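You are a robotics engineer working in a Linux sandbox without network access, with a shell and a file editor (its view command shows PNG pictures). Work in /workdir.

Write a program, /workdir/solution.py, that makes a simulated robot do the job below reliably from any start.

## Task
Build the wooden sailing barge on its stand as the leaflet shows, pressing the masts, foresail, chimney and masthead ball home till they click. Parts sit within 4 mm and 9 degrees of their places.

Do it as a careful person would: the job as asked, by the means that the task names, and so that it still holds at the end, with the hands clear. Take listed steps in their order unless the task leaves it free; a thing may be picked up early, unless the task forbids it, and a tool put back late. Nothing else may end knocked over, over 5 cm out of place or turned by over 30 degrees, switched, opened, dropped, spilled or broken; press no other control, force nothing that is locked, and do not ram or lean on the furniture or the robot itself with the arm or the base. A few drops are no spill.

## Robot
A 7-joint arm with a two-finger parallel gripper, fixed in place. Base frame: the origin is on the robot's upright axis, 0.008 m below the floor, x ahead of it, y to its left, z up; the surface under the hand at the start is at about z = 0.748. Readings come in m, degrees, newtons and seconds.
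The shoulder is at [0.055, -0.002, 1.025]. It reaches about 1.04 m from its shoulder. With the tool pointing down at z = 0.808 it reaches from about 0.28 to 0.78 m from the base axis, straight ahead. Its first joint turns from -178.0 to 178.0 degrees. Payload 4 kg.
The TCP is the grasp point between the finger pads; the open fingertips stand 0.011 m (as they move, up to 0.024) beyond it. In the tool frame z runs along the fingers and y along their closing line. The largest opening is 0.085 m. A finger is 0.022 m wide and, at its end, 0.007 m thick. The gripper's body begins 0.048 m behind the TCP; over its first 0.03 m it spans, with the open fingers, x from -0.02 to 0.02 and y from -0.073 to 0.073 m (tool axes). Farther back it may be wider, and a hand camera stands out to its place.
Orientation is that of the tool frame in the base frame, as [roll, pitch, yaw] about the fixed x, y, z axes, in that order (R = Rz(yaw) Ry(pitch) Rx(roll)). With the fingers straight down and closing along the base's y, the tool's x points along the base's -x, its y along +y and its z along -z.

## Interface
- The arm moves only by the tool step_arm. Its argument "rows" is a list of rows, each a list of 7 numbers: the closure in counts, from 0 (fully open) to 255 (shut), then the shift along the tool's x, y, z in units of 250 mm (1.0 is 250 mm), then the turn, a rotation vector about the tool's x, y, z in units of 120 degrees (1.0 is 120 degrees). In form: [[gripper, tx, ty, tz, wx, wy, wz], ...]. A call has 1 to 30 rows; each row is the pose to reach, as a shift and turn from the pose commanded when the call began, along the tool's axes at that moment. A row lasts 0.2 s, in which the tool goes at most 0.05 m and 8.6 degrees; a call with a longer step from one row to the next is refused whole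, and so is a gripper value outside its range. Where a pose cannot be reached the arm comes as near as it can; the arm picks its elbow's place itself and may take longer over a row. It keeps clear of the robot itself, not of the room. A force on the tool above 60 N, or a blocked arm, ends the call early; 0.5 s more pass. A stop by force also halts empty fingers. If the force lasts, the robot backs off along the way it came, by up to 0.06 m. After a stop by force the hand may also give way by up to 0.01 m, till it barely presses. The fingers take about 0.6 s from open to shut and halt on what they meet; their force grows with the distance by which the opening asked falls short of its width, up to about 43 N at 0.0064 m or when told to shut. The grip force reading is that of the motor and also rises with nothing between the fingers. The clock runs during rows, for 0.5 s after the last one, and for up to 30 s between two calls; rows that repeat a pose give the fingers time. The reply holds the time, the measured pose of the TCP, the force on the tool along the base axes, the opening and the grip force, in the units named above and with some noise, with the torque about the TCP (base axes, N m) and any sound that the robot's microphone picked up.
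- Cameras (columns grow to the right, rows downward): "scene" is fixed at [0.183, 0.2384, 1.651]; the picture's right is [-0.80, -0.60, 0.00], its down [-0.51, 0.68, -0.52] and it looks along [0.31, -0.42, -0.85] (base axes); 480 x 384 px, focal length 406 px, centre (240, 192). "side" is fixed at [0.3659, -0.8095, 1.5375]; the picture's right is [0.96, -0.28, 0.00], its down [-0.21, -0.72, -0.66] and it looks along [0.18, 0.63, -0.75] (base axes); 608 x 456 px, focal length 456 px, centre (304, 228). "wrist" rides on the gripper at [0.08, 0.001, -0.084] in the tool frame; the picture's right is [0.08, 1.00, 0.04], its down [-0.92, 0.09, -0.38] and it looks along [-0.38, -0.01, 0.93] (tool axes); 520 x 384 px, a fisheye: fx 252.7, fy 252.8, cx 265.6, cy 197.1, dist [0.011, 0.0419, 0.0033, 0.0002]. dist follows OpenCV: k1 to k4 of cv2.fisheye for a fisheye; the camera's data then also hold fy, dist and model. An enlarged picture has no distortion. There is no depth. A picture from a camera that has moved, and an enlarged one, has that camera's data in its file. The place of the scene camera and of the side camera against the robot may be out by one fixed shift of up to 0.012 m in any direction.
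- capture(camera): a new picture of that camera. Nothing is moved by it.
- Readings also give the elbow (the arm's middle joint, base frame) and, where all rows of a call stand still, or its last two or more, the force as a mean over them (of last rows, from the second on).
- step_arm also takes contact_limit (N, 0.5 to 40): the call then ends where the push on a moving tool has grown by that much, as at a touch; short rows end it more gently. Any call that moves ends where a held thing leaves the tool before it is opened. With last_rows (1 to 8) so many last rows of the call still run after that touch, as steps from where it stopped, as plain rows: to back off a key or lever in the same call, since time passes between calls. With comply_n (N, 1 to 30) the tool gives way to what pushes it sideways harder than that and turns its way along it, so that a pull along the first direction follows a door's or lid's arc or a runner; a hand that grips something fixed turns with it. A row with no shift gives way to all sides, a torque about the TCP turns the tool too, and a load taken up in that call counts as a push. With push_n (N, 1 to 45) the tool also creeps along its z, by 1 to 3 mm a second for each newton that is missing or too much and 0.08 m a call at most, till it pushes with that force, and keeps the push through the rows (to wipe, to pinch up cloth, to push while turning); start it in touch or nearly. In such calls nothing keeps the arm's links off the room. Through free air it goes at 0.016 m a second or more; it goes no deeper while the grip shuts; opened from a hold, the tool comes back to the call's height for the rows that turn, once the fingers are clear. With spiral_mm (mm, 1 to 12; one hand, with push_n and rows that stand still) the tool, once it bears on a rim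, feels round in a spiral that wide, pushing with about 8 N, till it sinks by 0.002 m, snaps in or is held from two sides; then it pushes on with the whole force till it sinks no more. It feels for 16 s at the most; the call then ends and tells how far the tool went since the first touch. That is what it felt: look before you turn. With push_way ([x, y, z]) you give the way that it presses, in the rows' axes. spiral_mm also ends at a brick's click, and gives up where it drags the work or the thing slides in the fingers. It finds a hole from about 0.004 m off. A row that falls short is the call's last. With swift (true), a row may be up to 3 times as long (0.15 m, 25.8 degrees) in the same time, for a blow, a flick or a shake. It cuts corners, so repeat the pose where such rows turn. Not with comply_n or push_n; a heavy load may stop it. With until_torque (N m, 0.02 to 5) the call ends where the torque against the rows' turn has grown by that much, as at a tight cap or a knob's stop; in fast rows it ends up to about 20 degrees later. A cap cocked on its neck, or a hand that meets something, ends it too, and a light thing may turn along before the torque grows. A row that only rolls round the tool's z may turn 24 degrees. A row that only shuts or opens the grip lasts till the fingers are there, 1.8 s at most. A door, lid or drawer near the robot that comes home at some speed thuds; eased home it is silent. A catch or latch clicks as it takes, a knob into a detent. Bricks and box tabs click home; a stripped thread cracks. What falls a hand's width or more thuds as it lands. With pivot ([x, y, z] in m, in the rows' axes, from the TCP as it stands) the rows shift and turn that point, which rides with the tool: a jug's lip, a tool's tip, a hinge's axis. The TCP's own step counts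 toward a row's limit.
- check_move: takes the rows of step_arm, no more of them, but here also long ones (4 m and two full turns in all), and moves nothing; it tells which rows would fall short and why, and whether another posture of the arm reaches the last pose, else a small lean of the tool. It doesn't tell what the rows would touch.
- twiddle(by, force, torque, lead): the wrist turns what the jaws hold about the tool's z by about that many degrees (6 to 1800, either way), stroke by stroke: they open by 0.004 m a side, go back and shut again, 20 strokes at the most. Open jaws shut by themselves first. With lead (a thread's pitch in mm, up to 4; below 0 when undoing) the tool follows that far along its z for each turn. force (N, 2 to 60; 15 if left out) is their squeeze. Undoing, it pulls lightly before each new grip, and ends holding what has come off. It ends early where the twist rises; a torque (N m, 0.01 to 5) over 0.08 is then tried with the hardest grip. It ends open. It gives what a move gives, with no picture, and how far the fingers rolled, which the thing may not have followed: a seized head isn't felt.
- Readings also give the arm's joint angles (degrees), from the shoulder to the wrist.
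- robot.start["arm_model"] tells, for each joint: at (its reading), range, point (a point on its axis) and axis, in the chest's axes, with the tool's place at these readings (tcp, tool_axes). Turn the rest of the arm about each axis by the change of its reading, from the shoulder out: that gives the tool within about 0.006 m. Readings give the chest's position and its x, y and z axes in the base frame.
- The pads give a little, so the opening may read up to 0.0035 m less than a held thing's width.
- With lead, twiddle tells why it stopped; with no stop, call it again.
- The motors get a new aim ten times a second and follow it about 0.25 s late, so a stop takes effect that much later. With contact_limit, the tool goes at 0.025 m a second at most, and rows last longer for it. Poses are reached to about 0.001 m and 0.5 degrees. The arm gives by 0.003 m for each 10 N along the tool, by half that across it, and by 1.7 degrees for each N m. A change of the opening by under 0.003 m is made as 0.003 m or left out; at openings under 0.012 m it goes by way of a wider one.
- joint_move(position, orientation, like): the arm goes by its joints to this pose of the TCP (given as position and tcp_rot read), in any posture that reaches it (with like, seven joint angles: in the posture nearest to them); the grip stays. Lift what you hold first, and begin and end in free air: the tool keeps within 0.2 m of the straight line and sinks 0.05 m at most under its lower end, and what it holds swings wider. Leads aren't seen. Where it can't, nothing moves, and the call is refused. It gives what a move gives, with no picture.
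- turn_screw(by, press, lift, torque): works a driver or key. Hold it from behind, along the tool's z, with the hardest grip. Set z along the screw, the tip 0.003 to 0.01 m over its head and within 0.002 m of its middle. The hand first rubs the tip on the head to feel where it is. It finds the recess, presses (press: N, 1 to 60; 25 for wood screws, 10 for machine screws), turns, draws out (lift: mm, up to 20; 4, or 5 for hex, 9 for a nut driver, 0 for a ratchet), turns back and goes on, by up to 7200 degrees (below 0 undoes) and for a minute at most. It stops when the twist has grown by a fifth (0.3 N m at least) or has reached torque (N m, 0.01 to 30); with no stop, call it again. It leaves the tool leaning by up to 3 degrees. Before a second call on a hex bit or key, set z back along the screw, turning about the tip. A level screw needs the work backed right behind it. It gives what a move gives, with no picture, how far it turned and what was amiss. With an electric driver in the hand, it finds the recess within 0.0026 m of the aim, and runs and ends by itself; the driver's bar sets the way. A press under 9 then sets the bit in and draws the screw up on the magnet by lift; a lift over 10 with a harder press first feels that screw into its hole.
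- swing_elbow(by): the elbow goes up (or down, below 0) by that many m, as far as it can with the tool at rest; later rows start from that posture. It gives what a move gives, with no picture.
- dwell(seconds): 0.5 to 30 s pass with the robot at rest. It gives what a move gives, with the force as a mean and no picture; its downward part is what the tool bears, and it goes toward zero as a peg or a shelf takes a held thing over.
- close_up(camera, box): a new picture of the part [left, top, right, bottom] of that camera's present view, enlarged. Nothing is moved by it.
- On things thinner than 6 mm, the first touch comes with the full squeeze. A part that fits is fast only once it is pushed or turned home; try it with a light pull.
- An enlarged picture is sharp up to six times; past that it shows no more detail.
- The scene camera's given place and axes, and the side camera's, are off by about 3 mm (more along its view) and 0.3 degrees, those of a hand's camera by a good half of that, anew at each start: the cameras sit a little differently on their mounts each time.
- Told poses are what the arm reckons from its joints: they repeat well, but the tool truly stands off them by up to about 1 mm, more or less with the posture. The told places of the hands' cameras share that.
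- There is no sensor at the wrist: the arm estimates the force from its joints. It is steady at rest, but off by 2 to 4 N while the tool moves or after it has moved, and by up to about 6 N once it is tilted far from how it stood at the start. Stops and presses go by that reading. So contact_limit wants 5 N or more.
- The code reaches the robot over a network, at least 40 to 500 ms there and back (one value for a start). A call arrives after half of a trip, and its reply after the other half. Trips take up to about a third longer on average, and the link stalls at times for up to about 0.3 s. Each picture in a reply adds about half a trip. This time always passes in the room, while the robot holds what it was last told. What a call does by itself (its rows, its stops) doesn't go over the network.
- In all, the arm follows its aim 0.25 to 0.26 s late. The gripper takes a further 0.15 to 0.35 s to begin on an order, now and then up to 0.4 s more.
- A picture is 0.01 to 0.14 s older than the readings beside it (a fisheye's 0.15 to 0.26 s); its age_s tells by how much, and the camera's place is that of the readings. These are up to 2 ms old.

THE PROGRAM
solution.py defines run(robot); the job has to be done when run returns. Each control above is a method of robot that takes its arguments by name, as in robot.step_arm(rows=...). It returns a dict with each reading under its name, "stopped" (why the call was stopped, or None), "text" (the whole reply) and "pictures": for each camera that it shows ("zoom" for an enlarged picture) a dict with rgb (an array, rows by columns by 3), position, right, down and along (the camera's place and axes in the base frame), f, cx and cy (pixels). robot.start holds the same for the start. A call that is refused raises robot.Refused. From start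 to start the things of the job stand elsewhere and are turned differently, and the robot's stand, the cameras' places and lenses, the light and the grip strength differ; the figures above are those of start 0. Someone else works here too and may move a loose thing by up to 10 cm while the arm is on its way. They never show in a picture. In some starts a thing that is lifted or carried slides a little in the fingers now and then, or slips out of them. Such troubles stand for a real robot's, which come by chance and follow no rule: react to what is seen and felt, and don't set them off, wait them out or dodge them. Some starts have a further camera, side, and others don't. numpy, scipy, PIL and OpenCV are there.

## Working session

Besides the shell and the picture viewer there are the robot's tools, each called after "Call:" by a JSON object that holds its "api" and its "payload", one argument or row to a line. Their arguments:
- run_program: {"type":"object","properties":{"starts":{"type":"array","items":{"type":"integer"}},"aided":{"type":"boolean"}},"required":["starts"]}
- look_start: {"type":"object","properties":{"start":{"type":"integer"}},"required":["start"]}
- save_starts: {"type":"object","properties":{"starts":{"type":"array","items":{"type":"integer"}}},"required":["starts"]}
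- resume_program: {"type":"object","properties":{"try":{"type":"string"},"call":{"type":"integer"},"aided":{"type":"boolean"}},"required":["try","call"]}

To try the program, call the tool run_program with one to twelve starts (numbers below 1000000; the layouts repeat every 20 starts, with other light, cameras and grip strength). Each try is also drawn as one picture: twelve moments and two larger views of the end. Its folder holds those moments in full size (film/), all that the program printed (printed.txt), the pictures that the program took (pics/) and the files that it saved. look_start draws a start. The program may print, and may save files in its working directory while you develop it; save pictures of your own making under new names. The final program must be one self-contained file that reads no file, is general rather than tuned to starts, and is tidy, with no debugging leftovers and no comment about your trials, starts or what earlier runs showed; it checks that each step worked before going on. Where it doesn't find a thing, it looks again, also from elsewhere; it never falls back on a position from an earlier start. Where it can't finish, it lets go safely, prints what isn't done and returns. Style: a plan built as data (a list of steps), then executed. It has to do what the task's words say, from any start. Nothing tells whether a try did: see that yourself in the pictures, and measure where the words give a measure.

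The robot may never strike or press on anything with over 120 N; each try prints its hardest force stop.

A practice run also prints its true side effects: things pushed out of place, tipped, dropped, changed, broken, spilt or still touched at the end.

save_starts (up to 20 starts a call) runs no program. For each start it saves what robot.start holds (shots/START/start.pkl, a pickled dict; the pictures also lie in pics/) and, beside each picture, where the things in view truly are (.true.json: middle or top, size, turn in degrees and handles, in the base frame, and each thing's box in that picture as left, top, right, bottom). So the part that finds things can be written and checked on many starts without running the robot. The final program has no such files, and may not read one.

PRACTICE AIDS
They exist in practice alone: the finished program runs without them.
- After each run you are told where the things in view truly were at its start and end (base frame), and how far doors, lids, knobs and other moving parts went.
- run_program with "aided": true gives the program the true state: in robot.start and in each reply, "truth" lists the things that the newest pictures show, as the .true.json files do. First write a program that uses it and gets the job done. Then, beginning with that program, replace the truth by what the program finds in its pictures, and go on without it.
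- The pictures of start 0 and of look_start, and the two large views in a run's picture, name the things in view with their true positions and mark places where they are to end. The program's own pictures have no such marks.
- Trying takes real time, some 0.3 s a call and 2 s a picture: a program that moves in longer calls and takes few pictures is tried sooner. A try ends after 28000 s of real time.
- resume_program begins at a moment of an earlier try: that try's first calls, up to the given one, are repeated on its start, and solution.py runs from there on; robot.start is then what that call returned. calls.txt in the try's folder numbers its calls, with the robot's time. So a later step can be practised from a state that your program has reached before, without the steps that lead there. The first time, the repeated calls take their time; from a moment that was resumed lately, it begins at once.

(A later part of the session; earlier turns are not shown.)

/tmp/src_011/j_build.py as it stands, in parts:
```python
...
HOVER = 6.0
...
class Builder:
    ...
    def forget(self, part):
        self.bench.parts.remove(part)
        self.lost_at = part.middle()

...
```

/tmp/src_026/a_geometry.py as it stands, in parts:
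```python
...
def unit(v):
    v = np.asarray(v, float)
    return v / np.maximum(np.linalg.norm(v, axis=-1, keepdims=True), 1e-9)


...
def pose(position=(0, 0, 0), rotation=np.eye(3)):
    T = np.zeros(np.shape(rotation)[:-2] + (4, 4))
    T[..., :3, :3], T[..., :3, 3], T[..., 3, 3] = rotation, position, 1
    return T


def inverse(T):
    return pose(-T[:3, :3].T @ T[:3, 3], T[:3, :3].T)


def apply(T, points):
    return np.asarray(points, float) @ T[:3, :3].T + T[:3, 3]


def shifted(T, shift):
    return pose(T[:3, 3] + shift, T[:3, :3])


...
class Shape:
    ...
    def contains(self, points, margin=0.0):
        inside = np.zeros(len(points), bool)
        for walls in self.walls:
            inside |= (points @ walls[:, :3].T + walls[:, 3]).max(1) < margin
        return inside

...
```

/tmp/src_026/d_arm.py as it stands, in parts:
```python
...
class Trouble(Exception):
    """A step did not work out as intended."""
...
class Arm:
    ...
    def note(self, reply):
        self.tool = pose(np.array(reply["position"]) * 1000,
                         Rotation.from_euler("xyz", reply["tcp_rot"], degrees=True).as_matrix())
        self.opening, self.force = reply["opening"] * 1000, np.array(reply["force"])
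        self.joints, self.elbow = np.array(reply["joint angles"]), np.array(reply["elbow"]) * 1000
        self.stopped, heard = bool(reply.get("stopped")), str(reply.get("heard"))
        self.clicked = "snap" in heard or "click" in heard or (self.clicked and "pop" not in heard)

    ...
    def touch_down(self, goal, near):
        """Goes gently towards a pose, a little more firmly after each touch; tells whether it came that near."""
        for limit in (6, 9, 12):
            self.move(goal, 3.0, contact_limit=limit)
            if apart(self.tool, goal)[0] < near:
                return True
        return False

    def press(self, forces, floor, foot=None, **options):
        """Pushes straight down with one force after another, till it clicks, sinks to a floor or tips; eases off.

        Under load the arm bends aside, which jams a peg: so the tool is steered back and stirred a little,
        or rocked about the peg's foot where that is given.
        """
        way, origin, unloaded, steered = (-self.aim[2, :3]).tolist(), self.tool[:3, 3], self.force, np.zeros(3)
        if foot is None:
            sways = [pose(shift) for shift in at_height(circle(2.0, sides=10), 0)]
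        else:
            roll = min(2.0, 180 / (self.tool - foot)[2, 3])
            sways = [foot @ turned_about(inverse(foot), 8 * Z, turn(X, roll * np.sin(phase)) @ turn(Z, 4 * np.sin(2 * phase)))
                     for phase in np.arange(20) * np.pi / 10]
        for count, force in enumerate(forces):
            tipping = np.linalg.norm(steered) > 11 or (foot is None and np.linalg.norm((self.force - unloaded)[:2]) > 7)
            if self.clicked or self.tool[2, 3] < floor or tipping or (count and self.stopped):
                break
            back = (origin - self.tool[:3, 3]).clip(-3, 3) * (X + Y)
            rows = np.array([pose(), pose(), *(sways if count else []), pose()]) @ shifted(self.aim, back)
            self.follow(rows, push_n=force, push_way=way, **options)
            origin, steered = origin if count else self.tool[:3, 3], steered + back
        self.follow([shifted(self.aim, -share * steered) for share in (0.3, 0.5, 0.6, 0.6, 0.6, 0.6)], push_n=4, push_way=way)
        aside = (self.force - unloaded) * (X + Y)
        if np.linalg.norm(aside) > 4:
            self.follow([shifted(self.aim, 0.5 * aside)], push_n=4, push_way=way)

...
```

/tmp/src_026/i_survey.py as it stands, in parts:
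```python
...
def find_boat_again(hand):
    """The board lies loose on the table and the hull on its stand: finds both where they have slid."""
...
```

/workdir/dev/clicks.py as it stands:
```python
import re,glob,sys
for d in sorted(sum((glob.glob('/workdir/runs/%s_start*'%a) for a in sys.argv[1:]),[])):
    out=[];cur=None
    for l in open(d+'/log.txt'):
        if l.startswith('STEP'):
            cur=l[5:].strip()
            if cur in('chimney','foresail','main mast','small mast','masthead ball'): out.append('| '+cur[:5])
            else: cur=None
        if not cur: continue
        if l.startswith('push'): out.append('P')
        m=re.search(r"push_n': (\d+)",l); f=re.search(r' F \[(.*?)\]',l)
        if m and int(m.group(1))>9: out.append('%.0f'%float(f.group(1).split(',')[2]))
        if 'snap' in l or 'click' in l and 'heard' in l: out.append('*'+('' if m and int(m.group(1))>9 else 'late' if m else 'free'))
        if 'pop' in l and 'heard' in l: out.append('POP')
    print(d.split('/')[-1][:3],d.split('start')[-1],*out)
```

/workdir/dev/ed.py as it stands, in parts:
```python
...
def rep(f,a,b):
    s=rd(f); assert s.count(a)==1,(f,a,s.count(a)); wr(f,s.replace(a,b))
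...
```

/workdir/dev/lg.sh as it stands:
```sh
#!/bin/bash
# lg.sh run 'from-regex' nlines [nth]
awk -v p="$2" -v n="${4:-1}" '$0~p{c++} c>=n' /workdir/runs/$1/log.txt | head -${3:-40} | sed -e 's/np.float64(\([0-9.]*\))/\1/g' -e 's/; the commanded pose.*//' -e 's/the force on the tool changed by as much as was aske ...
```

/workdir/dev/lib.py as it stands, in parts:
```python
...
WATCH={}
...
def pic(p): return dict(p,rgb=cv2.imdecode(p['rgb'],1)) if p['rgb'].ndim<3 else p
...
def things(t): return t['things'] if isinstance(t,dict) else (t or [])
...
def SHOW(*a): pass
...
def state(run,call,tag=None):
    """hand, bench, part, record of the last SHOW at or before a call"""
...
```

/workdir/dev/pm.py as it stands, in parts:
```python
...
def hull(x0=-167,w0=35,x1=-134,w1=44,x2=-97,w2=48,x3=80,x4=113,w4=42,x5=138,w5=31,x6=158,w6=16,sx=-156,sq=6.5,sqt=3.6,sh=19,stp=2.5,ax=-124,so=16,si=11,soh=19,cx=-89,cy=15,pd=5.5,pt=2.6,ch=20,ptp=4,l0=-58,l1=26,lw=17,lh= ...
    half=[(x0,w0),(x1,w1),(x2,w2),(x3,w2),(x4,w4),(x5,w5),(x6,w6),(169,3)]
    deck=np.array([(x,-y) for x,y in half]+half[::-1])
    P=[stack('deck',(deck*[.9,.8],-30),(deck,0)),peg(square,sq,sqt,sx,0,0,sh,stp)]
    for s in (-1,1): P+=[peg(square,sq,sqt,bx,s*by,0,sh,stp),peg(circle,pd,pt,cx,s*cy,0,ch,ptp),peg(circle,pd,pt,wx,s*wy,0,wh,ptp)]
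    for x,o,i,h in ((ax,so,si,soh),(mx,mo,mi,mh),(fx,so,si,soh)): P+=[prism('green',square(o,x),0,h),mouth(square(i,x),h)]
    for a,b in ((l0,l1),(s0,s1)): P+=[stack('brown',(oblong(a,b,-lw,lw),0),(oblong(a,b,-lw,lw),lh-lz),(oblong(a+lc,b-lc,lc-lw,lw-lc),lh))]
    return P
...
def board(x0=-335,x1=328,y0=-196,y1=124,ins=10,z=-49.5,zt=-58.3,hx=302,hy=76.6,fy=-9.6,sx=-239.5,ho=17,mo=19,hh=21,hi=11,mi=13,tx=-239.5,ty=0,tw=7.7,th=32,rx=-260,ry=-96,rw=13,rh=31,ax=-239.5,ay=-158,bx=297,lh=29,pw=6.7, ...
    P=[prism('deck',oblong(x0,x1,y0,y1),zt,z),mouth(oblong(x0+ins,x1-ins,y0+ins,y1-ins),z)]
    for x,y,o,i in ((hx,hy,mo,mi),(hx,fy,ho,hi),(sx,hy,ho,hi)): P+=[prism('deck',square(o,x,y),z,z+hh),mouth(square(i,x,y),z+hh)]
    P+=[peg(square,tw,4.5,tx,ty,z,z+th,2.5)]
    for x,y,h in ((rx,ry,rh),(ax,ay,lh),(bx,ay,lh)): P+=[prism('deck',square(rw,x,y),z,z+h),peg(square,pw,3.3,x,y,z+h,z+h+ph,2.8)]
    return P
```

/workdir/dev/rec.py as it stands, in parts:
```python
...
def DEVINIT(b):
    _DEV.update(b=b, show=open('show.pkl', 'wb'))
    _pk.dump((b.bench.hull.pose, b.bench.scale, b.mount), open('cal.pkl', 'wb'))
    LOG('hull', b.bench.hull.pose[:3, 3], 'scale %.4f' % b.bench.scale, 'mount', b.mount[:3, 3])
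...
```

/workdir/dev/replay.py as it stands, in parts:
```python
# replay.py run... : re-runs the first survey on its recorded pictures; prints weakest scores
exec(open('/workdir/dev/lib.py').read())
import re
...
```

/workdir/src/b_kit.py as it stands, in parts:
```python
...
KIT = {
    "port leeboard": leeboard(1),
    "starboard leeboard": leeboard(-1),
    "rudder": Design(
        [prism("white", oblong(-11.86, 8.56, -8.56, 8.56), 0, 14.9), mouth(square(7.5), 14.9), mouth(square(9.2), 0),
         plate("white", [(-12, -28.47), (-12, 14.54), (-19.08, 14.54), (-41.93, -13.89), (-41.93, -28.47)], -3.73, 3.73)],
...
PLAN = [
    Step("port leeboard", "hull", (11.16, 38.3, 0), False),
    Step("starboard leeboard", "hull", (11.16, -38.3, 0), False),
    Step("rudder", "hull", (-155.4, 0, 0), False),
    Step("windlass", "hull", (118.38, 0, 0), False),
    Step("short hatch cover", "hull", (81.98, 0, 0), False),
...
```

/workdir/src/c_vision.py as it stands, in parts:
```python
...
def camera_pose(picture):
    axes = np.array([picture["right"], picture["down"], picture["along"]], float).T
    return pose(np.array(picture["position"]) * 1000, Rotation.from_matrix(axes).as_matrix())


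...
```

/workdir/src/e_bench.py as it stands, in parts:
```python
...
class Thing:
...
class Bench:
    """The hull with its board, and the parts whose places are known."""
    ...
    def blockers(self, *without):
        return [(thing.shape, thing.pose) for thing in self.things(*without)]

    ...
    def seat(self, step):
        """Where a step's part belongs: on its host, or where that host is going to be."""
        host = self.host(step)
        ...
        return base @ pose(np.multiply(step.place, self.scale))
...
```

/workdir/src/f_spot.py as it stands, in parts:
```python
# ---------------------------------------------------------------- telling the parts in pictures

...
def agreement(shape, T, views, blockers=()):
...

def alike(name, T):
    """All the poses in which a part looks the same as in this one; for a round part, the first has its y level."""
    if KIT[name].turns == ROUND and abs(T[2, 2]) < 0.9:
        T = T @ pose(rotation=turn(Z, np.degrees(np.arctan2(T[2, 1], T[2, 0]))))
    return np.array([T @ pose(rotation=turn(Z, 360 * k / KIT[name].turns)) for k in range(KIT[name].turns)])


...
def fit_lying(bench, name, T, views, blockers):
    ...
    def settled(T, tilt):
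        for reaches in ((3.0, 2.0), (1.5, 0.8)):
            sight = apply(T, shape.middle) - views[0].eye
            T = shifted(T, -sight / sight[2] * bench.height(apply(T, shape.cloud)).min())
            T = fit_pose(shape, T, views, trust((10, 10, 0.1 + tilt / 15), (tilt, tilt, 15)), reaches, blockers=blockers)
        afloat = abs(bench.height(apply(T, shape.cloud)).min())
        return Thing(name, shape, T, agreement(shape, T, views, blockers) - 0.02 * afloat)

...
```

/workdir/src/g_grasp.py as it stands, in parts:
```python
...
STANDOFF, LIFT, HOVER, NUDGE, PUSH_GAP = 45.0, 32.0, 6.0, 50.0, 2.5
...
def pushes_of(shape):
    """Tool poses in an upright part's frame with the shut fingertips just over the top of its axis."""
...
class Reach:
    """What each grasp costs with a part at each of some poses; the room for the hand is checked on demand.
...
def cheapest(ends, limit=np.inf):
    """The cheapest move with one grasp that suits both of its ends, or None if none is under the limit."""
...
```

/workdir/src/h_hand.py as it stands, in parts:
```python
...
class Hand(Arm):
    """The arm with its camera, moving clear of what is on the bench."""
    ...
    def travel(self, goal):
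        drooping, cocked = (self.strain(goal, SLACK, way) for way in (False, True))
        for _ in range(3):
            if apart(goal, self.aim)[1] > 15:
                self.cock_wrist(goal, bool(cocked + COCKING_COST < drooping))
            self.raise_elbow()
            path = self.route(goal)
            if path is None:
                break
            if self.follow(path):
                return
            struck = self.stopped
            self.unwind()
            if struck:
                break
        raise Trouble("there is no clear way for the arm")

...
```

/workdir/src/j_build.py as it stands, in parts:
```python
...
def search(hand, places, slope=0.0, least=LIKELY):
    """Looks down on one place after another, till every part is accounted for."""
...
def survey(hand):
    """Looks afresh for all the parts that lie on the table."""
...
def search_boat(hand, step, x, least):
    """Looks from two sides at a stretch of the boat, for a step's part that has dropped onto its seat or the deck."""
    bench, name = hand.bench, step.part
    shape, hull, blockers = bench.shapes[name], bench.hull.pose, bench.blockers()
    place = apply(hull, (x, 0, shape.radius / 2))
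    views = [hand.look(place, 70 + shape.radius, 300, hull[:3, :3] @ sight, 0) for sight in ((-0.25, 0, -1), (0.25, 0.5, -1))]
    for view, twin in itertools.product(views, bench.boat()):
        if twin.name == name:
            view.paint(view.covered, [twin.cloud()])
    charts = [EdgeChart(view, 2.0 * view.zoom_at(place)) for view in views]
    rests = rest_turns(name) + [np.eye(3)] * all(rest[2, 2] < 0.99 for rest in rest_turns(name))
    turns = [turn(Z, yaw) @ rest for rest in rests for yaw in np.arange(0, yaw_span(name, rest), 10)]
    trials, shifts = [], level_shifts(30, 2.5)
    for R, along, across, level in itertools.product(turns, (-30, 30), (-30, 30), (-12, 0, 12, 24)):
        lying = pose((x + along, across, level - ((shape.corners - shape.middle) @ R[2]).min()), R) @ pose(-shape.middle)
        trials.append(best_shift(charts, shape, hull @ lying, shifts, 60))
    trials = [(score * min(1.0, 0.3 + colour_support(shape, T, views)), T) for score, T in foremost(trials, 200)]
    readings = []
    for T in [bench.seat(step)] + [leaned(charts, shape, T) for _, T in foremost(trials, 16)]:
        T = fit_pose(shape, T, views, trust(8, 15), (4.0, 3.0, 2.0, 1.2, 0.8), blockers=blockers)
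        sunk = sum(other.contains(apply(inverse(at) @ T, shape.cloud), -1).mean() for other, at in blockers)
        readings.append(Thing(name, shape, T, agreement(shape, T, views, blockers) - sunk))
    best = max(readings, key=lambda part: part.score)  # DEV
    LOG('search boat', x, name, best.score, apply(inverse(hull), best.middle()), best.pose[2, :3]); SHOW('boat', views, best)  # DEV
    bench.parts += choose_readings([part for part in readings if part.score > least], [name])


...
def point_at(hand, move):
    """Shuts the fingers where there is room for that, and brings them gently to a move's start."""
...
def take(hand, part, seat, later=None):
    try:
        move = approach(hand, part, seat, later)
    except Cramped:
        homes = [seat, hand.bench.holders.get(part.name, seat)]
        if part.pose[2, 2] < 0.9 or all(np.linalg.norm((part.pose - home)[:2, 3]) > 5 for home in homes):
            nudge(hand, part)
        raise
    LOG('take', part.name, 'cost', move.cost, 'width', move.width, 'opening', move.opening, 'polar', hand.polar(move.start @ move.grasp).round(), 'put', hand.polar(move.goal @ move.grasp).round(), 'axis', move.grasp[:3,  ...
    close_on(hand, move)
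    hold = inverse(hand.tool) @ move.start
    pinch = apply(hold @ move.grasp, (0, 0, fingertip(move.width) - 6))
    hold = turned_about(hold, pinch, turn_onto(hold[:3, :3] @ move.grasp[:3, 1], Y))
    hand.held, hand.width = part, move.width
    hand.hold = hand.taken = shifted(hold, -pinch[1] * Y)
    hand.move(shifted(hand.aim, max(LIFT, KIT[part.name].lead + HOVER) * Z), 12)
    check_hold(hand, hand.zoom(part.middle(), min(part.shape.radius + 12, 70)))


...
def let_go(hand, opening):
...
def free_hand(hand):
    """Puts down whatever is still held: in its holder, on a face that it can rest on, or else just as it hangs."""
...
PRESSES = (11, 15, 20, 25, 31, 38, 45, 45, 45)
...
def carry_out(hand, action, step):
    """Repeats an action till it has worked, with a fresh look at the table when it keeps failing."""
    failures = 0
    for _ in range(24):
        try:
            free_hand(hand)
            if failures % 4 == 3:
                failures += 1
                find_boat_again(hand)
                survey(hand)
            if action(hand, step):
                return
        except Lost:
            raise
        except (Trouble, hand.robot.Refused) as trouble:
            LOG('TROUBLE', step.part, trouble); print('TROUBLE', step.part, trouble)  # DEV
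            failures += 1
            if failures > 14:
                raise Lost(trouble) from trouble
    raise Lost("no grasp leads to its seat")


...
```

```bash
cd /workdir && n=$(grep -an "STEP main mast" runs/027_start105/log.txt | cut -d: -f1); head -$n runs/027_start105/log.txt | grep -a "^refind\|^astray\|^point\|^regrip\|TROUBLE\|snap" | tail -48 | cut -c1-150
```

```text
regrip foresail 1.19 [-17. 706. 848.  -7.  -3. -66.] tip [ 1.  0. 27.]
refind board 0.67 [ 0.04  0.26 -0.  ] 0.04
refind hull 0.74 [-0.83 -0.79 -0.01] 1.12
point 1.42 [-17. 709. 869.  -8.  -7. -50.] [ 8.  0. 48.] shift [0. 0. 0.]
regrip foresail 1.20 [-16. 707. 848.  -7.  -3. -65.] tip [ 1.  0. 27.]
refind board 0.70 [-1.28  0.41 -0.  ] 0.10
refind hull 0.76 [-0.62 -0.79 -0.  ] 1.16
point 1.43 [-17. 710. 869.  -7.  -7. -49.] [ 8.  0. 48.] shift [0. 0. 0.]
TROUBLE foresail it does not click home
point 1.43 [-17. 710. 869.  -7.  -7. -49.] [ 8.  0. 48.] shift [0. 0. 0.]
regrip foresail 1.19 [-16. 707. 848.  -7.  -3. -64.] tip [ 1.  0. 27.]
refind board 0.71 [-2.97  0.38 -0.  ] 0.16
refind hull 0.74 [-1.05 -1.   -0.01] 1.27
point 1.42 [-17. 711. 869.  -7.  -7. -48.] [ 8.  0. 48.] shift [0. 0. 0.]
regrip foresail 1.20 [-16. 708. 848.  -7.  -3. -63.] tip [ 1.  0. 27.]
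refind board 0.71 [-3.01  0.77 -0.  ] 0.17
refind hull 0.77 [ 0.02 -0.8  -0.  ] 1.14
point 1.43 [-16. 712. 869.  -7.  -7. -47.] [ 8.  0. 48.] shift [0. 0. 0.]
TROUBLE foresail it does not click home
refind board 0.72 [-3.06  1.12 -0.  ] 0.18
refind hull 0.74 [ 0.62 -0.16 -0.  ] 0.34
point 1.43 [-16. 712. 869.  -7.  -7. -46.] [ 8.  0. 48.] shift [0. 0. 0.]
regrip foresail 1.19 [-16. 709. 848.  -7.  -4. -62.] tip [ 1.  0. 27.]
point 1.42 [-16. 711. 869.  -7.  -7. -47.] [ 8.  0. 48.] shift [0. 0. 0.]
refind board 0.73 [-3.29  1.07 -0.  ] 0.20
refind hull 0.76 [-0.03 -1.53 -0.  ] 1.16
regrip foresail 1.22 [-16. 710. 848.  -7.  -4. -61.] tip [ 1.  0. 27.]
point 1.42 [-16. 712. 869.  -7.  -7. -46.] [ 8.  0. 48.] shift [0. 0. 0.]
refind board 0.68 [-5.24  1.05 -0.  ] 0.21
refind hull 0.77 [ 0.04 -1.43 -0.  ] 1.10
TROUBLE foresail it does not click home
point 1.43 [-16. 713. 869.  -7.  -7. -45.] [ 8.  0. 48.] shift [0. 0. 0.]
regrip foresail 1.19 [-15. 710. 848.  -6.  -4. -60.] tip [ 1.  0. 27.]
point 1.41 [-16. 712. 869.  -7.  -7. -45.] [ 8.  0. 48.] shift [0. 0. 0.]
refind board 0.66 [-0.58 -0.04 -0.  ] 0.01
refind hull 0.76 [-0.18 -1.78 -0.01] 1.27
regrip foresail 1.20 [-15. 711. 848.  -6.  -4. -59.] tip [ 1.  0. 27.]
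  #909 step_arm 25 {'push_n': 38} t 2065.70 [ 746.9 -187.7  840.2] F [-4.3, 2.6, 4.3] op 7.6 j [0, 67, 43, 39, -32, 77, -50] mean force: [5.23, -11.66
refind board 0.68 [-0.9   0.01 -0.  ] 0.03
refind hull 0.79 [ 0.58 -1.03 -0.  ] 1.37
astray [12.9  33.02 -0.  ]
regrip foresail 1.25 [-15. 713. 848.  -6.  -4. -58.] tip [ 1.  0. 27.]
refind board 0.70 [ 0.21 -0.09 -0.  ] 0.03
refind hull 0.78 [23.44 -4.45  0.  ] 5.84
astray [ 1.59  5.78 -0.  ]
regrip foresail 1.84 [-15. 695. 863.  -7.  -3. 117.] tip [-31.   0.  42.]
refind board 0.72 [-0.78  0.67 -0.  ] 0.08
refind hull 0.86 [ 0.43  0.1  -0.  ] 0.03
```

```bash
cd /workdir && n=$(grep -an "STEP main mast" runs/027_start105/log.txt | cut -d: -f1); head -$n runs/027_start105/log.txt | awk '/STEP foresail/{c=1} c' | grep -a "^host" | sed 's/.*boat//' | paste -sd' ' | cut -c1-900; dev/lg.sh 027_start105 'does not click' 200 3 | grep -a "push_n\|^point\|^regrip\|^inspect" | sed -e "s/{'push_n': \([0-9]*\)}/P\1/" -e 's/ j \[.*//' | head -48;  python3 dev/clicks.py 018 019 02[1-6] 2>/dev/null | grep -o "^[0-9]* [0-9]*\|fores[^|]*" | paste -sd' ' | sed 's/ 0\([12]\)/\n0\1/g' | grep fores | cut -c1-200
```

```text
 [-0.33 -0.79  0.  ]  [-0.44 -0.62  0.  ]  [-0.19 -0.79  0.  ]  [-1.43 -0.15 -0.  ]  [-0.85  0.53 -0.  ]  [-12.41   1.01  -0.01]  [-11.69   1.52  -0.01]  [-23.18   2.41  -0.02]  [-22.05   2.76  -0.02]  [-23.77   2.15  -0.02]  [-25.26   2.76  -0.02]  [-25.68   1.27  -0.03]  [-26.68   1.67  -0.03]  [-27.76   0.01  -0.03]  [-26.45   0.42  -0.03]  [-27.92  -0.11  -0.03]  [-29.46   0.34  -0.03]  [-30.02  -1.47  -0.04]  [-30.59  -1.06  -0.04]  [-31.4   -2.82  -0.04]  [-30.36  -2.87  -0.04]  [-31.75  -3.49  -0.04]  [-32.7   -2.76  -0.04]  [-33.65  -2.91  -0.04]  [-33.99  -4.15  -0.05]  [-34.82  -4.37  -0.05]  [-28.16  -6.47  -0.04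]  [-29.29  -7.34  -0.04]  [-30.2   -6.81  -0.04]  [-31.11  -6.71  -0.04]  [-31.    -8.17  -0.05]
inspect foresail 1 0.86 [-0.07 -0.15 0.32] [0.45 -2.07 -0.06]
point 1.43 [-16. 712. 869. -7. -7. -46.] [8. 0. 48.] shift [0. 0. 0.]
 #756 sa 5 P11 t 1649.30 [744.7 -201.2 866.3] F [-0.5,-0.5,10.7] op 0.0
 #757 sa 15 P15 t 1653.00 [745.3 -202. 866. ] F [-2.0,-0.4,15.1] op 0.0
 #758 sa 15 P20 t 1656.70 [745.5 -203.9 864.1] F [-0.5,-3.0,20.3] op 0.0
 #759 sa 15 P25 t 1660.30 [745.6 -204.7 863.6] F [-0.8,-6.6,24.0] op 0.0
 #760 sa 15 P31 t 1664.00 [746.1 -207.4 861.3] F [0.3,-11.1,30.9] op 0.0
 #761 sa 8 P4 t 1666.30 [743.7 -199.9 866.5] F [1.7,-4.2,4.3] op 0.0
inspect foresail 1 0.80 [-0.03 0.07 1.18] [0.13 -1.97 -0.21]
regrip foresail 1.19 [-16. 709. 848. -7. -4. -62.] tip [1. 0. 27.]
 #771 sa 5 P11 t 1683.80 [742.6 -193.2 848.4] F [-4.0,-1.9,10.6] op 7.6
 #772 sa 25 P15 t 1689.50 [743.4 -193.9 847.7] F [-3.1,-2.6,15.1] op 7.6
 #773 sa 25 P20 t 1695.20 [743.7 -195.9 845.3] F [-1.0,-4.6,19.2] op 7.6
 #774 sa 25 P25 t 1700.90 [744.3 -198. 842.6] F [-1.1,-8.8,24.8] op 7.6
 #775 sa 25 P31 t 1706.60 [744.1 -198.9 838.9] F [0.9,-12.9,31.0] op 7.6
 #776 sa 8 P4 t 1709.00 [743.2 -192.9 845.4] F [3.6,-5.1,3.3] op 7.6
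inspect foresail 1 0.84 [-0.04 0.56 2.17] [0.42 -1.19 1.19]
point 1.42 [-16. 711. 869. -7. -7. -47.] [8. 0. 48.] shift [0. 0. 0.]
 #786 sa 5 P11 t 1728.00 [745. -198.1 866.3] F [-1.5,0.4,10.4] op 0.0
 #787 sa 25 P15 t 1733.70 [745.8 -199.8 865.8] F [-2.3,-0.9,14.2] op 0.0
 #788 sa 25 P20 t 1739.40 [746.8 -200.2 864.3] F [-0.4,-3.9,20.5] op 0.0
 #789 sa 25 P25 t 1745.10 [746.6 -201.8 862.1] F [1.1,-7.1,25.1] op 0.0
 #790 sa 25 P31 t 1750.80 [746.9 -203.3 860.9] F [3.3,-10.7,29.5] op 0.0
 #791 sa 8 P4 t 1753.10 [743.6 -195.8 866.2] F [2.5,-3.5,3.9] op 0.0
 #792 sa 3 P4 t 1754.40 [745.3 -197.4 866.4] F [-0.5,-0.9,4.1] op 0.0
inspect foresail 1 0.81 [-0.03 -0.06 1.83] [2.08 -2.65 -0.07]
regrip foresail 1.22 [-16. 710. 848. -7. -4. -61.] tip [1. 0. 27.]
 #809 sa 5 P11 t 1788.70 [744.1 -191.3 848.7] F [-4.6,2.5,11.8] op 7.6
 #810 sa 25 P15 t 1794.40 [745. -194.1 846.8] F [-2.1,-2.2,14.9] op 7.6
 #811 sa 25 P20 t 1800.10 [745.2 -195.5 844.9] F [-0.5,-5.5,20.2] op 7.6
 #812 sa 25 P25 t 1805.80 [745.3 -196.5 842.6] F [0.4,-8.7,23.5] op 7.6
 #813 sa 25 P31 t 1811.50 [745.3 -197.1 839.5] F [3.2,-12.3,31.0] op 7.6
 #814 sa 8 P4 t 1813.80 [744.3 -190.6 845.9] F [2.7,-4.1,3.8] op 7.6
 #815 sa 3 P4 t 1815.10 [744.6 -190.8 846. ] F [-2.5,0.3,5.1] op 7.6
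inspect foresail 1 0.82 [-0.03 0.28 1.62] [-0.18 -1.46 1.35]
point 1.42 [-16. 712. 869. -7. -7. -46.] [8. 0. 48.] shift [0. 0. 0.]
 #827 sa 5 P11 t 1838.40 [745.6 -197.3 866.4] F [-1.5,-0.9,10.7] op 0.0
 #828 sa 25 P15 t 1844.10 [746.4 -198.2 866. ] F [-2.4,-0.5,14.8] op 0.0
 #829 sa 25 P20 t 1849.80 [747.5 -199.6 864. ] F [1.0,-2.6,19.3] op 0.0
 #830 sa 25 P25 t 1855.40 [747. -201.1 862. ] F [1.4,-5.9,25.0] op 0.0
 #831 sa 25 P31 t 1861.20 [746.9 -202.2 860.7] F [3.8,-10.3,30.1] op 0.0
 #832 sa 8 P4 t 1863.40 [743.7 -194.3 866.3] F [1.7,-1.3,4.8] op 0.0
inspect foresail 1 0.80 [-0. -0.16 1.97] [2.25 -2.52 -0.15]
inspect foresail 1 0.52 [-0.13 0.09 -3.4 ] [0.67 1.48 4.1 ]
point 1.43 [-16. 713. 869. -7. -7. -45.] [8. 0. 48.] shift [0. 0. 0.]
 #852 sa 5 P11 t 1900.20 [746.8 -197.2 866.5] F [-0.4,-2.2,10.6] op 0.0
 #853 sa 15 P15 t 1903.90 [748.1 -197.9 866.5] F [-0.6,-0.9,16.0] op 0.0
 #854 sa 15 P20 t 1907.60 [747.7 -199.5 864.4] F [1.7,-4.6,19.6] op 0.0
018 40 fores P 14 * 
018 41 fores P 12 P 13 19 25 30 P 13 19 25 31 P 13 19 25
018 43 fores P 13 * 
018 44 fores P 13 * 
018 45 fores P 13 19 25 30 P 13 19 25 31 P 13 19 24 31 P 13 19 24 30
018 47 fores P 13 19 * 
018 49 fores P 13 18 25 30 36 * 
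018 50 fores P 12 P P P P
018 53 fores P 13 * 
018 54 fores P 13 18 * 
018 56 fores P 13 * 
018 57 fores P 13 18 * 
```

```bash
cd /workdir && ls -t dev | head -40; ls runs | cut -d_ -f1 | uniq -c | tail -12; for f in dev/resume*.py; do echo "== $f"; cat $f; done; sed -n 430,436p runs/027_start105/calls.txt | cut -c1-150
```

```text
rests.py
slips.py
replay.py
lg.sh
inject.py
lib.py
simmast.py
sim.py
ed.py
exp.sh
holds.py
p_press.py
clicks.py
show.py
rec.py
colours.py
why.py
t_hold.py
stat.py
prof.py
fit_ball2.py
layouts.pkl
mk_layouts.py
t_plan.py
fit_stand.py
fit_barrel.py
t_un.py
t_spot.py
sub.py
t_v.py
t_board.py
x_survey.py
leaf.py
fit_ball.py
par_board.json
pm.py
poses.pkl
par_smallm.json
par_mainm.json
fit_parts.py
      1 016
      1 017
     12 018
      1 019
      1 020
      1 021
      1 022
      1 023
      1 024
     12 025
     12 026
     12 027
== dev/resume*.py
430 800.5 s step_arm
431 802.4 s step_arm
432 804.5 s step_arm
433 804.7 s close_up
434 807.0 s step_arm
435 809.2 s step_arm
436 815.6 s step_armcat: 'dev/resume*.py': No such file or directory
```

```bash
cd /workdir && cat dev/exp.sh dev/p_press.py; for r in 019 020 021 022 023 024; do d=$(ls -d runs/${r}_*); echo "== $d"; head -c 1500 $d/printed.txt; done
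```

```text
#!/bin/bash
cat /workdir/src/a_geometry.py /workdir/src/d_arm.py - > /workdir/solution.py <<'F'

def mk(robot, closure=255.0):
    a = Arm.__new__(Arm); a.robot = robot; a.clicked = False; a.note(robot.start); a.aim, a.rests, a.closure = a.tool, 1, closure
    note = a.note; R0 = a.tool[:3, :3]
    def n(r):
        note(r); print((a.tool[:3, 3]).round(1), turn_vector(a.tool[:3, :3] @ R0.T).round(1), r['force'], r.get('heard'), r['stopped'], round(a.opening, 1))
    a.note = n
    print(a.tool[:3, 3].round(1), robot.start['force'])
    return a
F
cat >> /workdir/solution.py


def run(robot):
    a = Arm.__new__(Arm); a.robot = robot; a.clicked = False; a.note(robot.start); a.aim, a.rests, a.closure = a.tool, 1, 255.0
    note = a.note
    def n(r):
        note(r); print((a.tool[:3, 3]).round(1), r['force'], r.get('heard'), r['stopped'])
    a.note = n
    print(a.tool[:3, 3].round(1), robot.start['force'])
    a.press((12, 18, 22, 26, 30, 34, 38, 42, 45), a.tool[2, 3] - 7, 1.0)
== runs/019_start41
[ 731.6 -172.4  904.1] [0.0, 1.7, -1.4]
[ 732.  -170.2  902.3] [-1.3 -0.2 -0.2] [-1.2, 5.8, 9.7] None None 4.0
[ 731.9 -169.9  902. ] [-1.4 -0.1 -0.1] [-2.8, 6.3, 15.7] None None 4.0
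[ 731.9 -169.9  901.9] [-1.5 -0.1 -0.1] [-4.2, 6.6, 21.9] None None 4.0
[ 731.7 -170.   901.9] [-1.4 -0.4 -0. ] [-4.5, 7.7, 26.9] None None 4.0
[ 731.8 -170.   901.8] [-1.4 -0.4 -0.1] [-6.2, 6.7, 31.6] None None 4.0
[ 732.  -169.9  901.7] [-1.5 -0.4 -0.2] [-7.1, 6.2, 39.3] None None 4.0
[ 732.1 -169.9  901.6] [-1.6 -0.5 -0.2] [-8.3, 7.0, 41.3] None None 4.0
[ 731.8 -169.9  901.4] [-1.7 -0.7 -0.3] [-7.8, 7.1, 44.4] None None 4.0
[ 731.  -171.8  902.9] [-0.6 -0.4 -0. ] [1.6, 2.8, 3.1] None None 4.0
== runs/020_start41
[ 731.6 -172.4  904.1] [0.0, 1.7, -1.4]
[ 732.4 -170.   902.4] [-1.1  0.  -0.2] [-1.1, 4.3, 8.5] None None 4.0
[ 731.6 -169.3  902.1] [-0.7 -0.3 -0.8] [-2.3, 8.5, 16.0] None None 4.0
[ 732.5 -170.1  902.1] [-0.4 -0.3 -1. ] [-3.3, 12.0, 21.8] None None 4.0
[ 732.6 -170.   902.2] [ 0.1 -0.6 -0.8] [-3.4, 12.0, 26.9] None None 4.0
[ 732.7 -171.8  902.3] [ 0.4 -0.9 -1. ] [-3.3, 14.3, 32.1] None None 4.0
[ 734.  -172.9  901.7] [-0.  -0.3 -0.1] [4.2, 12.5, 38.2] snap None 4.0
[ 732.  -173.   904.1] [ 0.9 -0.6  0.1] [3.6, 10.5, 4.7] None None 4.0
== runs/021_start41
[ 731.6 -172.4  904.1] [0.0, 1.7, -1.4]
[ 732.1 -169.7  902. ] [-1.3  0.1 -0.3] [-2.4, 4.8, 12.0] None None 4.0
[ 732.6 -168.4  901.8] [-1.1  0.1 -0.7] [-2.5, 7.5, 18.0] None None 4.0
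[ 732.6 -166.5  901.8] [-0.7 -0.5 -1.1] [-5.4, 11.3, 25.8] None None 4.0
[ 733.2 -166.5  902. ] [-0.  -0.5 -0.9] [-5.4, 13.8, 31.4] None None 4.0
[ 733.4 -169.7  901.7] [ 0.1 -0.9 -1.4] [-3.9, 13.4, 37.9] None None 4.0
[ 732.5 -173.1  900.8] [-0.9 -1.6 -1. ] [-4.2, 11.4, 43.5] snap None 4.0
[ 732.4 -172.9  903.6] [-0.  -0.8 -0.1] [3.3, 7.7, 5.6] None None 4.0
[ 733.  -171.6  903.3] [-0.5 -0.5 -0.2] [3.1, 5.5, 3.5] None None 4.0
== runs/022_start45
[ 725.6 -154.7  895.6] [0.7, 0.7, 4.8]
[ 726.6 -152.6  893.6] [-0.5 -0.1 -0.1] [-3.3, 2.3, 12.1] None None 3.6
[ 726.9 -152.5  892.9] [-0.2 -0.   0.2] [-2.2, 4.5, 19.0] None None 4.1
[ 726.8 -152.8  892.4] [-0.2 -0.2  0.3] [-3.2, 3.7, 23.9] None None 4.1
[ 727.9 -152.7  892. ] [ 0.  -0.2  0.1] [-4.7, 4.0, 31.6] None None 4.3
[ 728.2 -153.2  890.8] [-0.4 -0.5 -0. ] [-2.9, 4.2, 37.6] None None 4.8
[ 725.6 -153.6  888.6] [-0.8 -1.4 -0. ] [-7.3, 3.5, 43.5] snap None 4.1
[ 725.6 -155.2  890.1] [ 0.1 -0.5  0.1] [6.5, -1.1, 4.9] None None 3.6
[ 726.3 -155.9  890. ] [ 0.6 -0.   0. ] [1.8, -1.9, 4.6] None None 3.6
== runs/023_start41
[ 726.5 -226.7  872.1] [0.5, 1.2, 0.0]
[ 728.  -226.5  872. ] [-0.1 -0.6  0.1] [-0.3, 1.7, 13.1] None None 0.0
[ 727.5 -228.9  870.5] [-0.3 -1.   0.1] [0.6, -1.3, 19.3] None None 0.0
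[ 727.  -231.7  868.5] [-0.8 -1.2 -0.1] [-2.2, -3.4, 24.9] None None 0.0
[ 727.  -227.3  870.9] [-0.9 -1.6 -0.1] [0.1, -5.1, 28.4] None None 0.0
[ 726.5 -231.3  868.3] [-1.3 -1.7 -0.3] [-1.4, -8.7, 31.4] None None 0.0
[ 726.6 -230.   868.7] [-1.5 -1.9 -0.4] [-1.6, -12.1, 37.6] None None 0.0
[ 727.8 -226.6  872.2] [-1.6 -2.1 -0.3] [-0.9, 2.6, 3.9] None stopped in row 15: the arm was blocked; the commanded pose is now the measured one 0.0
[ 725.4 -251.5  844.7] [-3.5 -2.8 -1.3] [-0.8, 0.0, -4.7] snap stopped in row 15: the arm was blocked; the commanded pose is now the measured one 0.0
[ 732.8 -264.7  830.8] [-3.7 -3.4 -1.1] [0.6, 1.7, -1.9] None None 0.0
== runs/024_start45
[ 733.  -231.6  864.9] [1.2, 1.0, 4.2]
[ 734.4 -232.   864.5] [-0.1 -0.5  0.1] [-0.9, 1.2, 13.3] None None 0.0
[ 734.3 -231.5  864.2] [-0.1 -0.8  0.1] [-2.3, 2.1, 18.8] None None 0.0
[ 734.4 -232.2  863.7] [-0.3 -1.3  0.1] [-1.1, 1.5, 23.1] None None 0.0
[ 734.5 -235.8  861.6] [-0.7 -1.6  0. ] [-0.2, -1.9, 28.3] None None 0.0
[ 733.9 -232.1  863.6] [-0.5 -2.  -0.2] [0.5, -2.3, 32.1] None None 0.0
[ 733.9 -234.6  861.7] [-0.9 -2.4 -0.2] [2.2, -5.1, 35.9] None None 0.0
[ 733.9 -233.   863.7] [-0.9 -2.7 -0.3] [-2.6, 3.1, 7.6] snap stopped in row 15: the arm was blocked; the commanded pose is now the measured one 0.0
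[ 739.6 -242.9  858.7] [-1.2 -2.6 -0.4] [1.1, 0.5, 1.1] None None 0.0
```

```bash
cd /workdir && cat > dev/resume.py <<'E'
# resume.py run call closure < body  -> /tmp/extra.py : run(robot) with hand, bench, part of the last SHOW restored
exec(open('/workdir/dev/lib.py').read())
import base64,zlib,textwrap
h,b,p,S,rec=state(sys.argv[1],int(sys.argv[2]))
st=dict(rec[0][2]); st['pictures']={k:dict(pic(v),rgb=np.zeros_like(pic(v)['rgb'])) for k,v in st['pictures'].items()}
sm=None
if WATCH:
    n=min(WATCH); sm=WATCH[n][0]@inverse(camera_pose(rec[n][2]['pictures']['zoom']))
blob=base64.b64encode(zlib.compress(pickle.dumps((st,b.board.pose,b.hull.pose,b.scale,h.mount,sm,[(q.name,q.pose,q.seated) for q in b.parts],b.parts.index(p)))))
open('/tmp/extra.py','w').write('''

def run(robot):
    import pickle,zlib,base64
    st,B,H,k,m,sm,parts,i=pickle.loads(zlib.decompress(base64.b64decode(%r)))
    now=robot.start; robot.start=st; hand=Hand(robot); hand.note(now); hand.aim=hand.tool; hand.closure=%s
    hand.mount,hand.scene_mount=m,sm; bench=hand.bench=Bench(B,k); bench.hull.pose=H
    for n,P,seated in parts:
        bench.parts.append(Thing(n,bench.shapes[n],P,1.)); bench.parts[-1].seated=seated
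    part=bench.parts[i]; step=[s for s in PLAN if s.part==part.name][0]; DEVINIT(hand)
'''%(blob,sys.argv[3])+textwrap.indent(sys.stdin.read(),'    '))
E
python3 - <<'E'
exec(open('/workdir/dev/ed.py').read())
rep('f_spot.py','''def alike(name, T):''','''def buried(shape, T, blockers):
    """The share of a shape's top and sides that would lie within other things."""
    inner = apply(T, (shape.skin - 2 * shape.normals)[shape.normals @ T[2, :3] > -0.5][::5])
    return sum(other.contains(apply(inverse(at), inner)).mean() for other, at in blockers)


def alike(name, T):''')
rep('f_spot.py','''agreement(shape, T, views, blockers) - 0.02 * afloat)''','''agreement(shape, T, views, blockers) - 0.02 * afloat - buried(shape, T, blockers))''')
rep('j_build.py','''        sunk = sum(other.contains(apply(inverse(at) @ T, shape.cloud), -1).mean() for other, at in blockers)
        readings.append(Thing(name, shape, T, agreement(shape, T, views, blockers) - sunk))''','''        readings.append(Thing(name, shape, T, agreement(shape, T, views, blockers) - buried(shape, T, blockers)))''')
E
cat dev/replay.py; python3 - <<'E'
exec(open('/workdir/dev/lib.py').read())
b=Bench(np.eye(4),1.0)
for s in PLAN:
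    T=b.seat(s); t=time.time(); print(s.part, round(buried(b.shapes[s.part],T,b.blockers()),2), round(time.time()-t,3),end='; ')
    b.parts.append(Thing(s.part,b.shapes[s.part],T)); b.parts[-1].seated=True
E
python3 dev/replay.py 027_start102 | cut -c1-900
```

```text
# replay.py run... : re-runs the first survey on its recorded pictures; prints weakest scores
exec(open('/workdir/dev/lib.py').read())
import re
def survey_views(run):
    d='/workdir/runs/'+run; T,k,m=pickle.load(open(d+'/cal.pkl','rb')); L=open(d+'/log.txt').read()
    a=int(re.findall(r'#(\d+)',L[:L.index('\nhull ')])[-1])+1; e=int(re.findall(r'#(\d+)',L[:L.index('\nsearch ')])[-1])
    f=open(d+'/rec.pkl','rb'); rec=[pickle.load(f) for _ in range(e+1)]
    V=recviews(rec,m,range(a,e+1)); groups=[]
    for n,v in V.items():
        if rec[n-1][0]!='close_up': groups.append([v])
        elif abs(v.f-groups[-1][0].f)<3 and len(groups[-1])==1: groups[-1]=[v]
        else: groups[-1].append(v)
    b=Bench(T,k); b.expect_masts(); return b,groups
def replay(run):
    bench,groups=survey_views(run); names,known=bench.missing(),bench.things(); readings,views,found=[],[],[]
    for wide,*zooms in groups:
        for blob in find_blobs(bench,wide,known+[p for p in found if p.score>SURE]):
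            if not zooms: continue
            view=min(zooms,key=lambda v:np.linalg.norm(v.project(blob.middle)-v.size/2))
            if np.linalg.norm(view.project(blob.middle)-view.size/2)>150: continue
            chart=EdgeChart(view,2.0*view.zoom_at(blob.middle))
            for close in find_blobs(bench,view,known):
                if np.linalg.norm(close.middle-blob.middle)<max(blob.radius,close.radius):
                    readings+=explain(bench,chart,close,sorted(set(names)),known,[view]+views)
        views.append(wide); found=choose_readings(readings,names)
        if sum(p.score>SURE for p in found)==len(names): break
    return bench,found,readings,names
if __name__=='__main__':
  for run in sys.argv[1:]:
    t=time.time(); b,found,readings,names=replay(run)
    false=[r for r in readings if all(overlap(r,p)<0.2 for p in found)]; w=max(false,key=lambda r:r.score) if false else None
    print(run,'%ds'%(time.time()-t),len(found),'of',len(names),*['%s %.2f %s %d;'%(p.name[:9],p.score,b.local(p.middle()).round(),angle(p.pose[:3,2],Z)) for p in found[-2:]],'| false',w and ('%s %.2f %s'%(w.name[:9],w.score,b.local(w.middle()).round())),flush=True)
port leeboard 0.0 0.001; starboard leeboard 0.0 0.001; rudder 0.01 0.001; windlass 0.01 0.0; short hatch cover 0.0 0.001; long hatch cover 0.0 0.001; deck cabin 0.0 0.001; barrel 0.0 0.001; barrel 0.0 0.001; barrel 0.0 0.001; barrel 0.0 0.001; lifebuoy 0.0 0.001; chimney 0.0 0.001; foresail 0.06 0.002; main mast 0.03 0.005; small mast 0.05 0.002; topsail 0.01 0.002; masthead ball 0.0 0.001; 027_start102 57s 15 of 15 port leeb 0.66 [ 283. -217.  -49.] 21; barrel 0.61 [ 176. -219.  -48.] 91; | false starboard 0.59 [-341. -144.   -5.]
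```

```bash
cd /workdir && python3 - <<'E'
import re,glob,numpy as np,collections
D=collections.defaultdict(list); W=collections.defaultdict(list)
for d in sorted(glob.glob('/workdir/runs/02[567]_*')+glob.glob('/workdir/runs/018_*')):
    L=open(d+'/log.txt',errors='ignore').read().split('\n')
    for i,l in enumerate(L):
        if l.startswith('take '):
            name=l[5:l.index(' cost')]; w=float(re.search(r'width (\S+)',l).group(1))
            j=i+1
            while j<len(L) and L[j].startswith('  #') and 'close_up' not in L[j]: j+=1
            if j<len(L) and 'close_up' in L[j] and j-i>3:
                F=[np.array(eval(re.search(r' F (\[.*?\])',x).group(1))) for x in L[j-2:j]]
                op=float(re.search(r'op (\S+)',L[j-2]).group(1))
                D[name].append((round((F[1]-F[0])[2],1),round(F[1][2],1),d[-12:])); W[name].append(round(op+.4-w,1))
for n in D: print(n,len(D[n]),[tuple(map(str,x)) for x in sorted(D[n],key=lambda x:x[1])[:3]],'width',sorted(W[n])[:2],sorted(W[n])[-2:])
E
```

```text
topsail 68 [('-4.0', '-3.9', 's/026_start2'), ('-4.0', '-3.2', '/018_start56'), ('-4.8', '-2.4', '/025_start46')] width [0.2, 0.3] [0.9, 0.9]
port leeboard 84 [('-1.7', '-4.6', '/018_start56'), ('-1.4', '-4.4', '/025_start48'), ('-5.9', '-3.4', '/026_start16')] width [-0.2, 0.2] [1.5, 1.5]
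starboard leeboard 78 [('-3.1', '-3.6', '/018_start56'), ('-2.4', '-2.9', '027_start107'), ('-1.3', '-2.9', '027_start109')] width [0.2, 0.3] [1.4, 1.9]
rudder 84 [('-3.3', '-3.5', 's/026_start2'), ('-3.7', '-2.9', 's/026_start2'), ('-2.5', '-2.9', 's/026_start2')] width [0.1, 0.1] [1.1, 1.1]
windlass 44 [('-2.8', '-3.0', '/018_start53'), ('-7.2', '-2.9', '027_start104'), ('-3.9', '-2.6', '/018_start40')] width [0.3, 0.3] [0.9, 0.9]
short hatch cover 42 [('-1.5', '-2.8', '027_start110'), ('-1.2', '-2.5', '/018_start40'), ('-4.7', '-2.4', '/018_start41')] width [0.5, 0.6] [1.1, 1.2]
long hatch cover 44 [('-2.0', '-2.1', '/018_start40'), ('-2.3', '-2.1', '/018_start53'), ('-2.7', '-2.0', '/018_start41')] width [0.6, 0.6] [1.2, 1.2]
deck cabin 45 [('-3.1', '-4.3', '/018_start56'), ('-3.8', '-2.9', '/018_start53'), ('-2.1', '-2.7', '/018_start40')] width [0.1, 0.2] [0.6, 0.7]
barrel 176 [('-15.3', '-15.5', '027_start102'), ('-3.1', '-3.8', '/018_start56'), ('-3.8', '-3.3', '/018_start53')] width [-1.6, -0.6] [0.9, 0.9]
lifebuoy 39 [('-5.2', '-3.3', '/018_start56'), ('-1.0', '-2.7', '/018_start40'), ('-5.0', '-2.4', '027_start106')] width [-1.6, -1.4] [0.4, 0.5]
chimney 47 [('-5.7', '-2.6', '/018_start50'), ('-4.0', '-2.6', '027_start105'), ('-1.7', '-2.5', '/018_start56')] width [-0.7, -0.2] [0.4, 0.6]
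foresail 42 [('-1.5', '-3.2', '/018_start41'), ('-2.4', '-2.8', '/025_start42'), ('-1.7', '-2.5', '/026_start12')] width [0.2, 0.2] [0.8, 0.9]
main mast 35 [('-4.3', '-4.4', '/018_start56'), ('-2.0', '-1.9', '/025_start46'), ('-0.9', '-1.8', '/018_start47')] width [0.0, -0.0] [0.6, 0.6]
small mast 33 [('-4.5', '-2.9', '/018_start56'), ('-1.6', '-2.6', '/018_start47'), ('-1.2', '-2.5', '027_start107')] width [0.0, -0.0] [0.6, 0.6]
masthead ball 32 [('-3.6', '-3.5', '/018_start53'), ('-1.5', '-2.9', '/018_start40'), ('-1.7', '-2.7', '/025_start46')] width [-0.8, -0.6] [0.4, 0.4]
```

```bash
cd /workdir && python3 - <<'E'
exec(open('/workdir/dev/ed.py').read())
rep('j_build.py','''    hand.move(shifted(hand.aim, max(LIFT, KIT[part.name].lead + HOVER) * Z), 12)
''','''    low = hand.aim
    hand.move(shifted(low, 2 * HOVER * Z), 6)
    if hand.force[2] < -8:
        hand.move(low, 6)
        let_go(hand, move.opening)
        hand.bench.forget(part)
        raise Trouble("what the fingers took is not loose")
    hand.move(shifted(low, max(LIFT, KIT[part.name].lead + HOVER) * Z), 12)
''')
rep('h_hand.py','''            struck = self.stopped
''','''            struck = self.stopped or np.linalg.norm(self.force) > 10
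''')
rep('j_build.py','''    failures = 0
    for _ in range(24):
        try:
            free_hand(hand)
            if failures % 4 == 3:
                failures += 1
                find_boat_again(hand)
                survey(hand)
''','''    failures, surveyed = 0, 0
    for _ in range(24):
        try:
            free_hand(hand)
            if failures >= surveyed + 3:
                find_boat_again(hand)
                survey(hand)
                surveyed = failures
''')
rep('j_build.py','if failures > 14:','if failures > 11:')
rep('d_arm.py','''    def press(self, forces, floor, foot=None, **options):''','''    def press(self, forces, floor, foot=None, slant=np.zeros(3), **options):''')
rep('d_arm.py','''way, origin, unloaded, steered = (-self.aim[2, :3]).tolist(), ''','''way, origin, unloaded, steered = (unit(slant - Z) @ self.aim[:3, :3]).tolist(), ''')
E
python3 - <<'E'
import re,glob,numpy as np,collections
D=collections.defaultdict(list)
for d in sorted(glob.glob('/workdir/runs/02[57]_*')):
    L=open(d+'/log.txt',errors='ignore').read().split('\n'); last=None
    for i,l in enumerate(L):
        if l.startswith('recognise'): last=float(re.search(r'score (\S+)',l).group(1))
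        if l.startswith('take '): D[l[5:l.index(' cost')]].append(last)
for n in D: print(n,len(D[n]),sorted(D[n])[:6])
E
python3 dev/resume.py 027_start105 433 0 <<'E'
aft=-bench.hull.pose[:3,0]
move = cheapest([Reach(hand, part, part.pose[None], pushes_of(part.shape))])
point_at(hand, move)
hand.touch_down(shifted(hand.aim, -3.5 * Z), 8.0)
hand.press(PRESSES, (move.start @ move.grasp)[2, 3] - PUSH_GAP - 7, part.pose, 0.3*aft)
hand.move(shifted(hand.aim, 4 * HOVER * Z), 8)
E
./build.sh dev /tmp/extra.py
```

```text
topsail 41 [0.46, 0.66, 0.68, 0.76, 0.78, 0.78]
port leeboard 40 [0.63, 0.64, 0.65, 0.65, 0.67, 0.67]
starboard leeboard 35 [0.66, 0.68, 0.69, 0.7, 0.72, 0.72]
rudder 28 [0.66, 0.71, 0.72, 0.74, 0.74, 0.74]
windlass 26 [0.68, 0.74, 0.75, 0.79, 0.82, 0.83]
short hatch cover 25 [0.42, 0.69, 0.73, 0.75, 0.78, 0.78]
long hatch cover 24 [0.74, 0.74, 0.76, 0.76, 0.77, 0.78]
deck cabin 26 [0.73, 0.75, 0.78, 0.79, 0.85, 0.88]
barrel 113 [0.56, 0.72, 0.73, 0.78, 0.79, 0.79]
lifebuoy 22 [0.76, 0.79, 0.8, 0.85, 0.86, 0.87]
chimney 27 [0.59, 0.65, 0.66, 0.66, 0.71, 0.73]
foresail 23 [0.74, 0.74, 0.76, 0.77, 0.79, 0.8]
main mast 22 [0.5, 0.54, 0.54, 0.54, 0.55, 0.6]
small mast 22 [0.71, 0.72, 0.72, 0.74, 0.75, 0.76]
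masthead ball 21 [0.9, 0.92, 0.93, 0.95, 0.95, 0.95]
2289 solution.py
```

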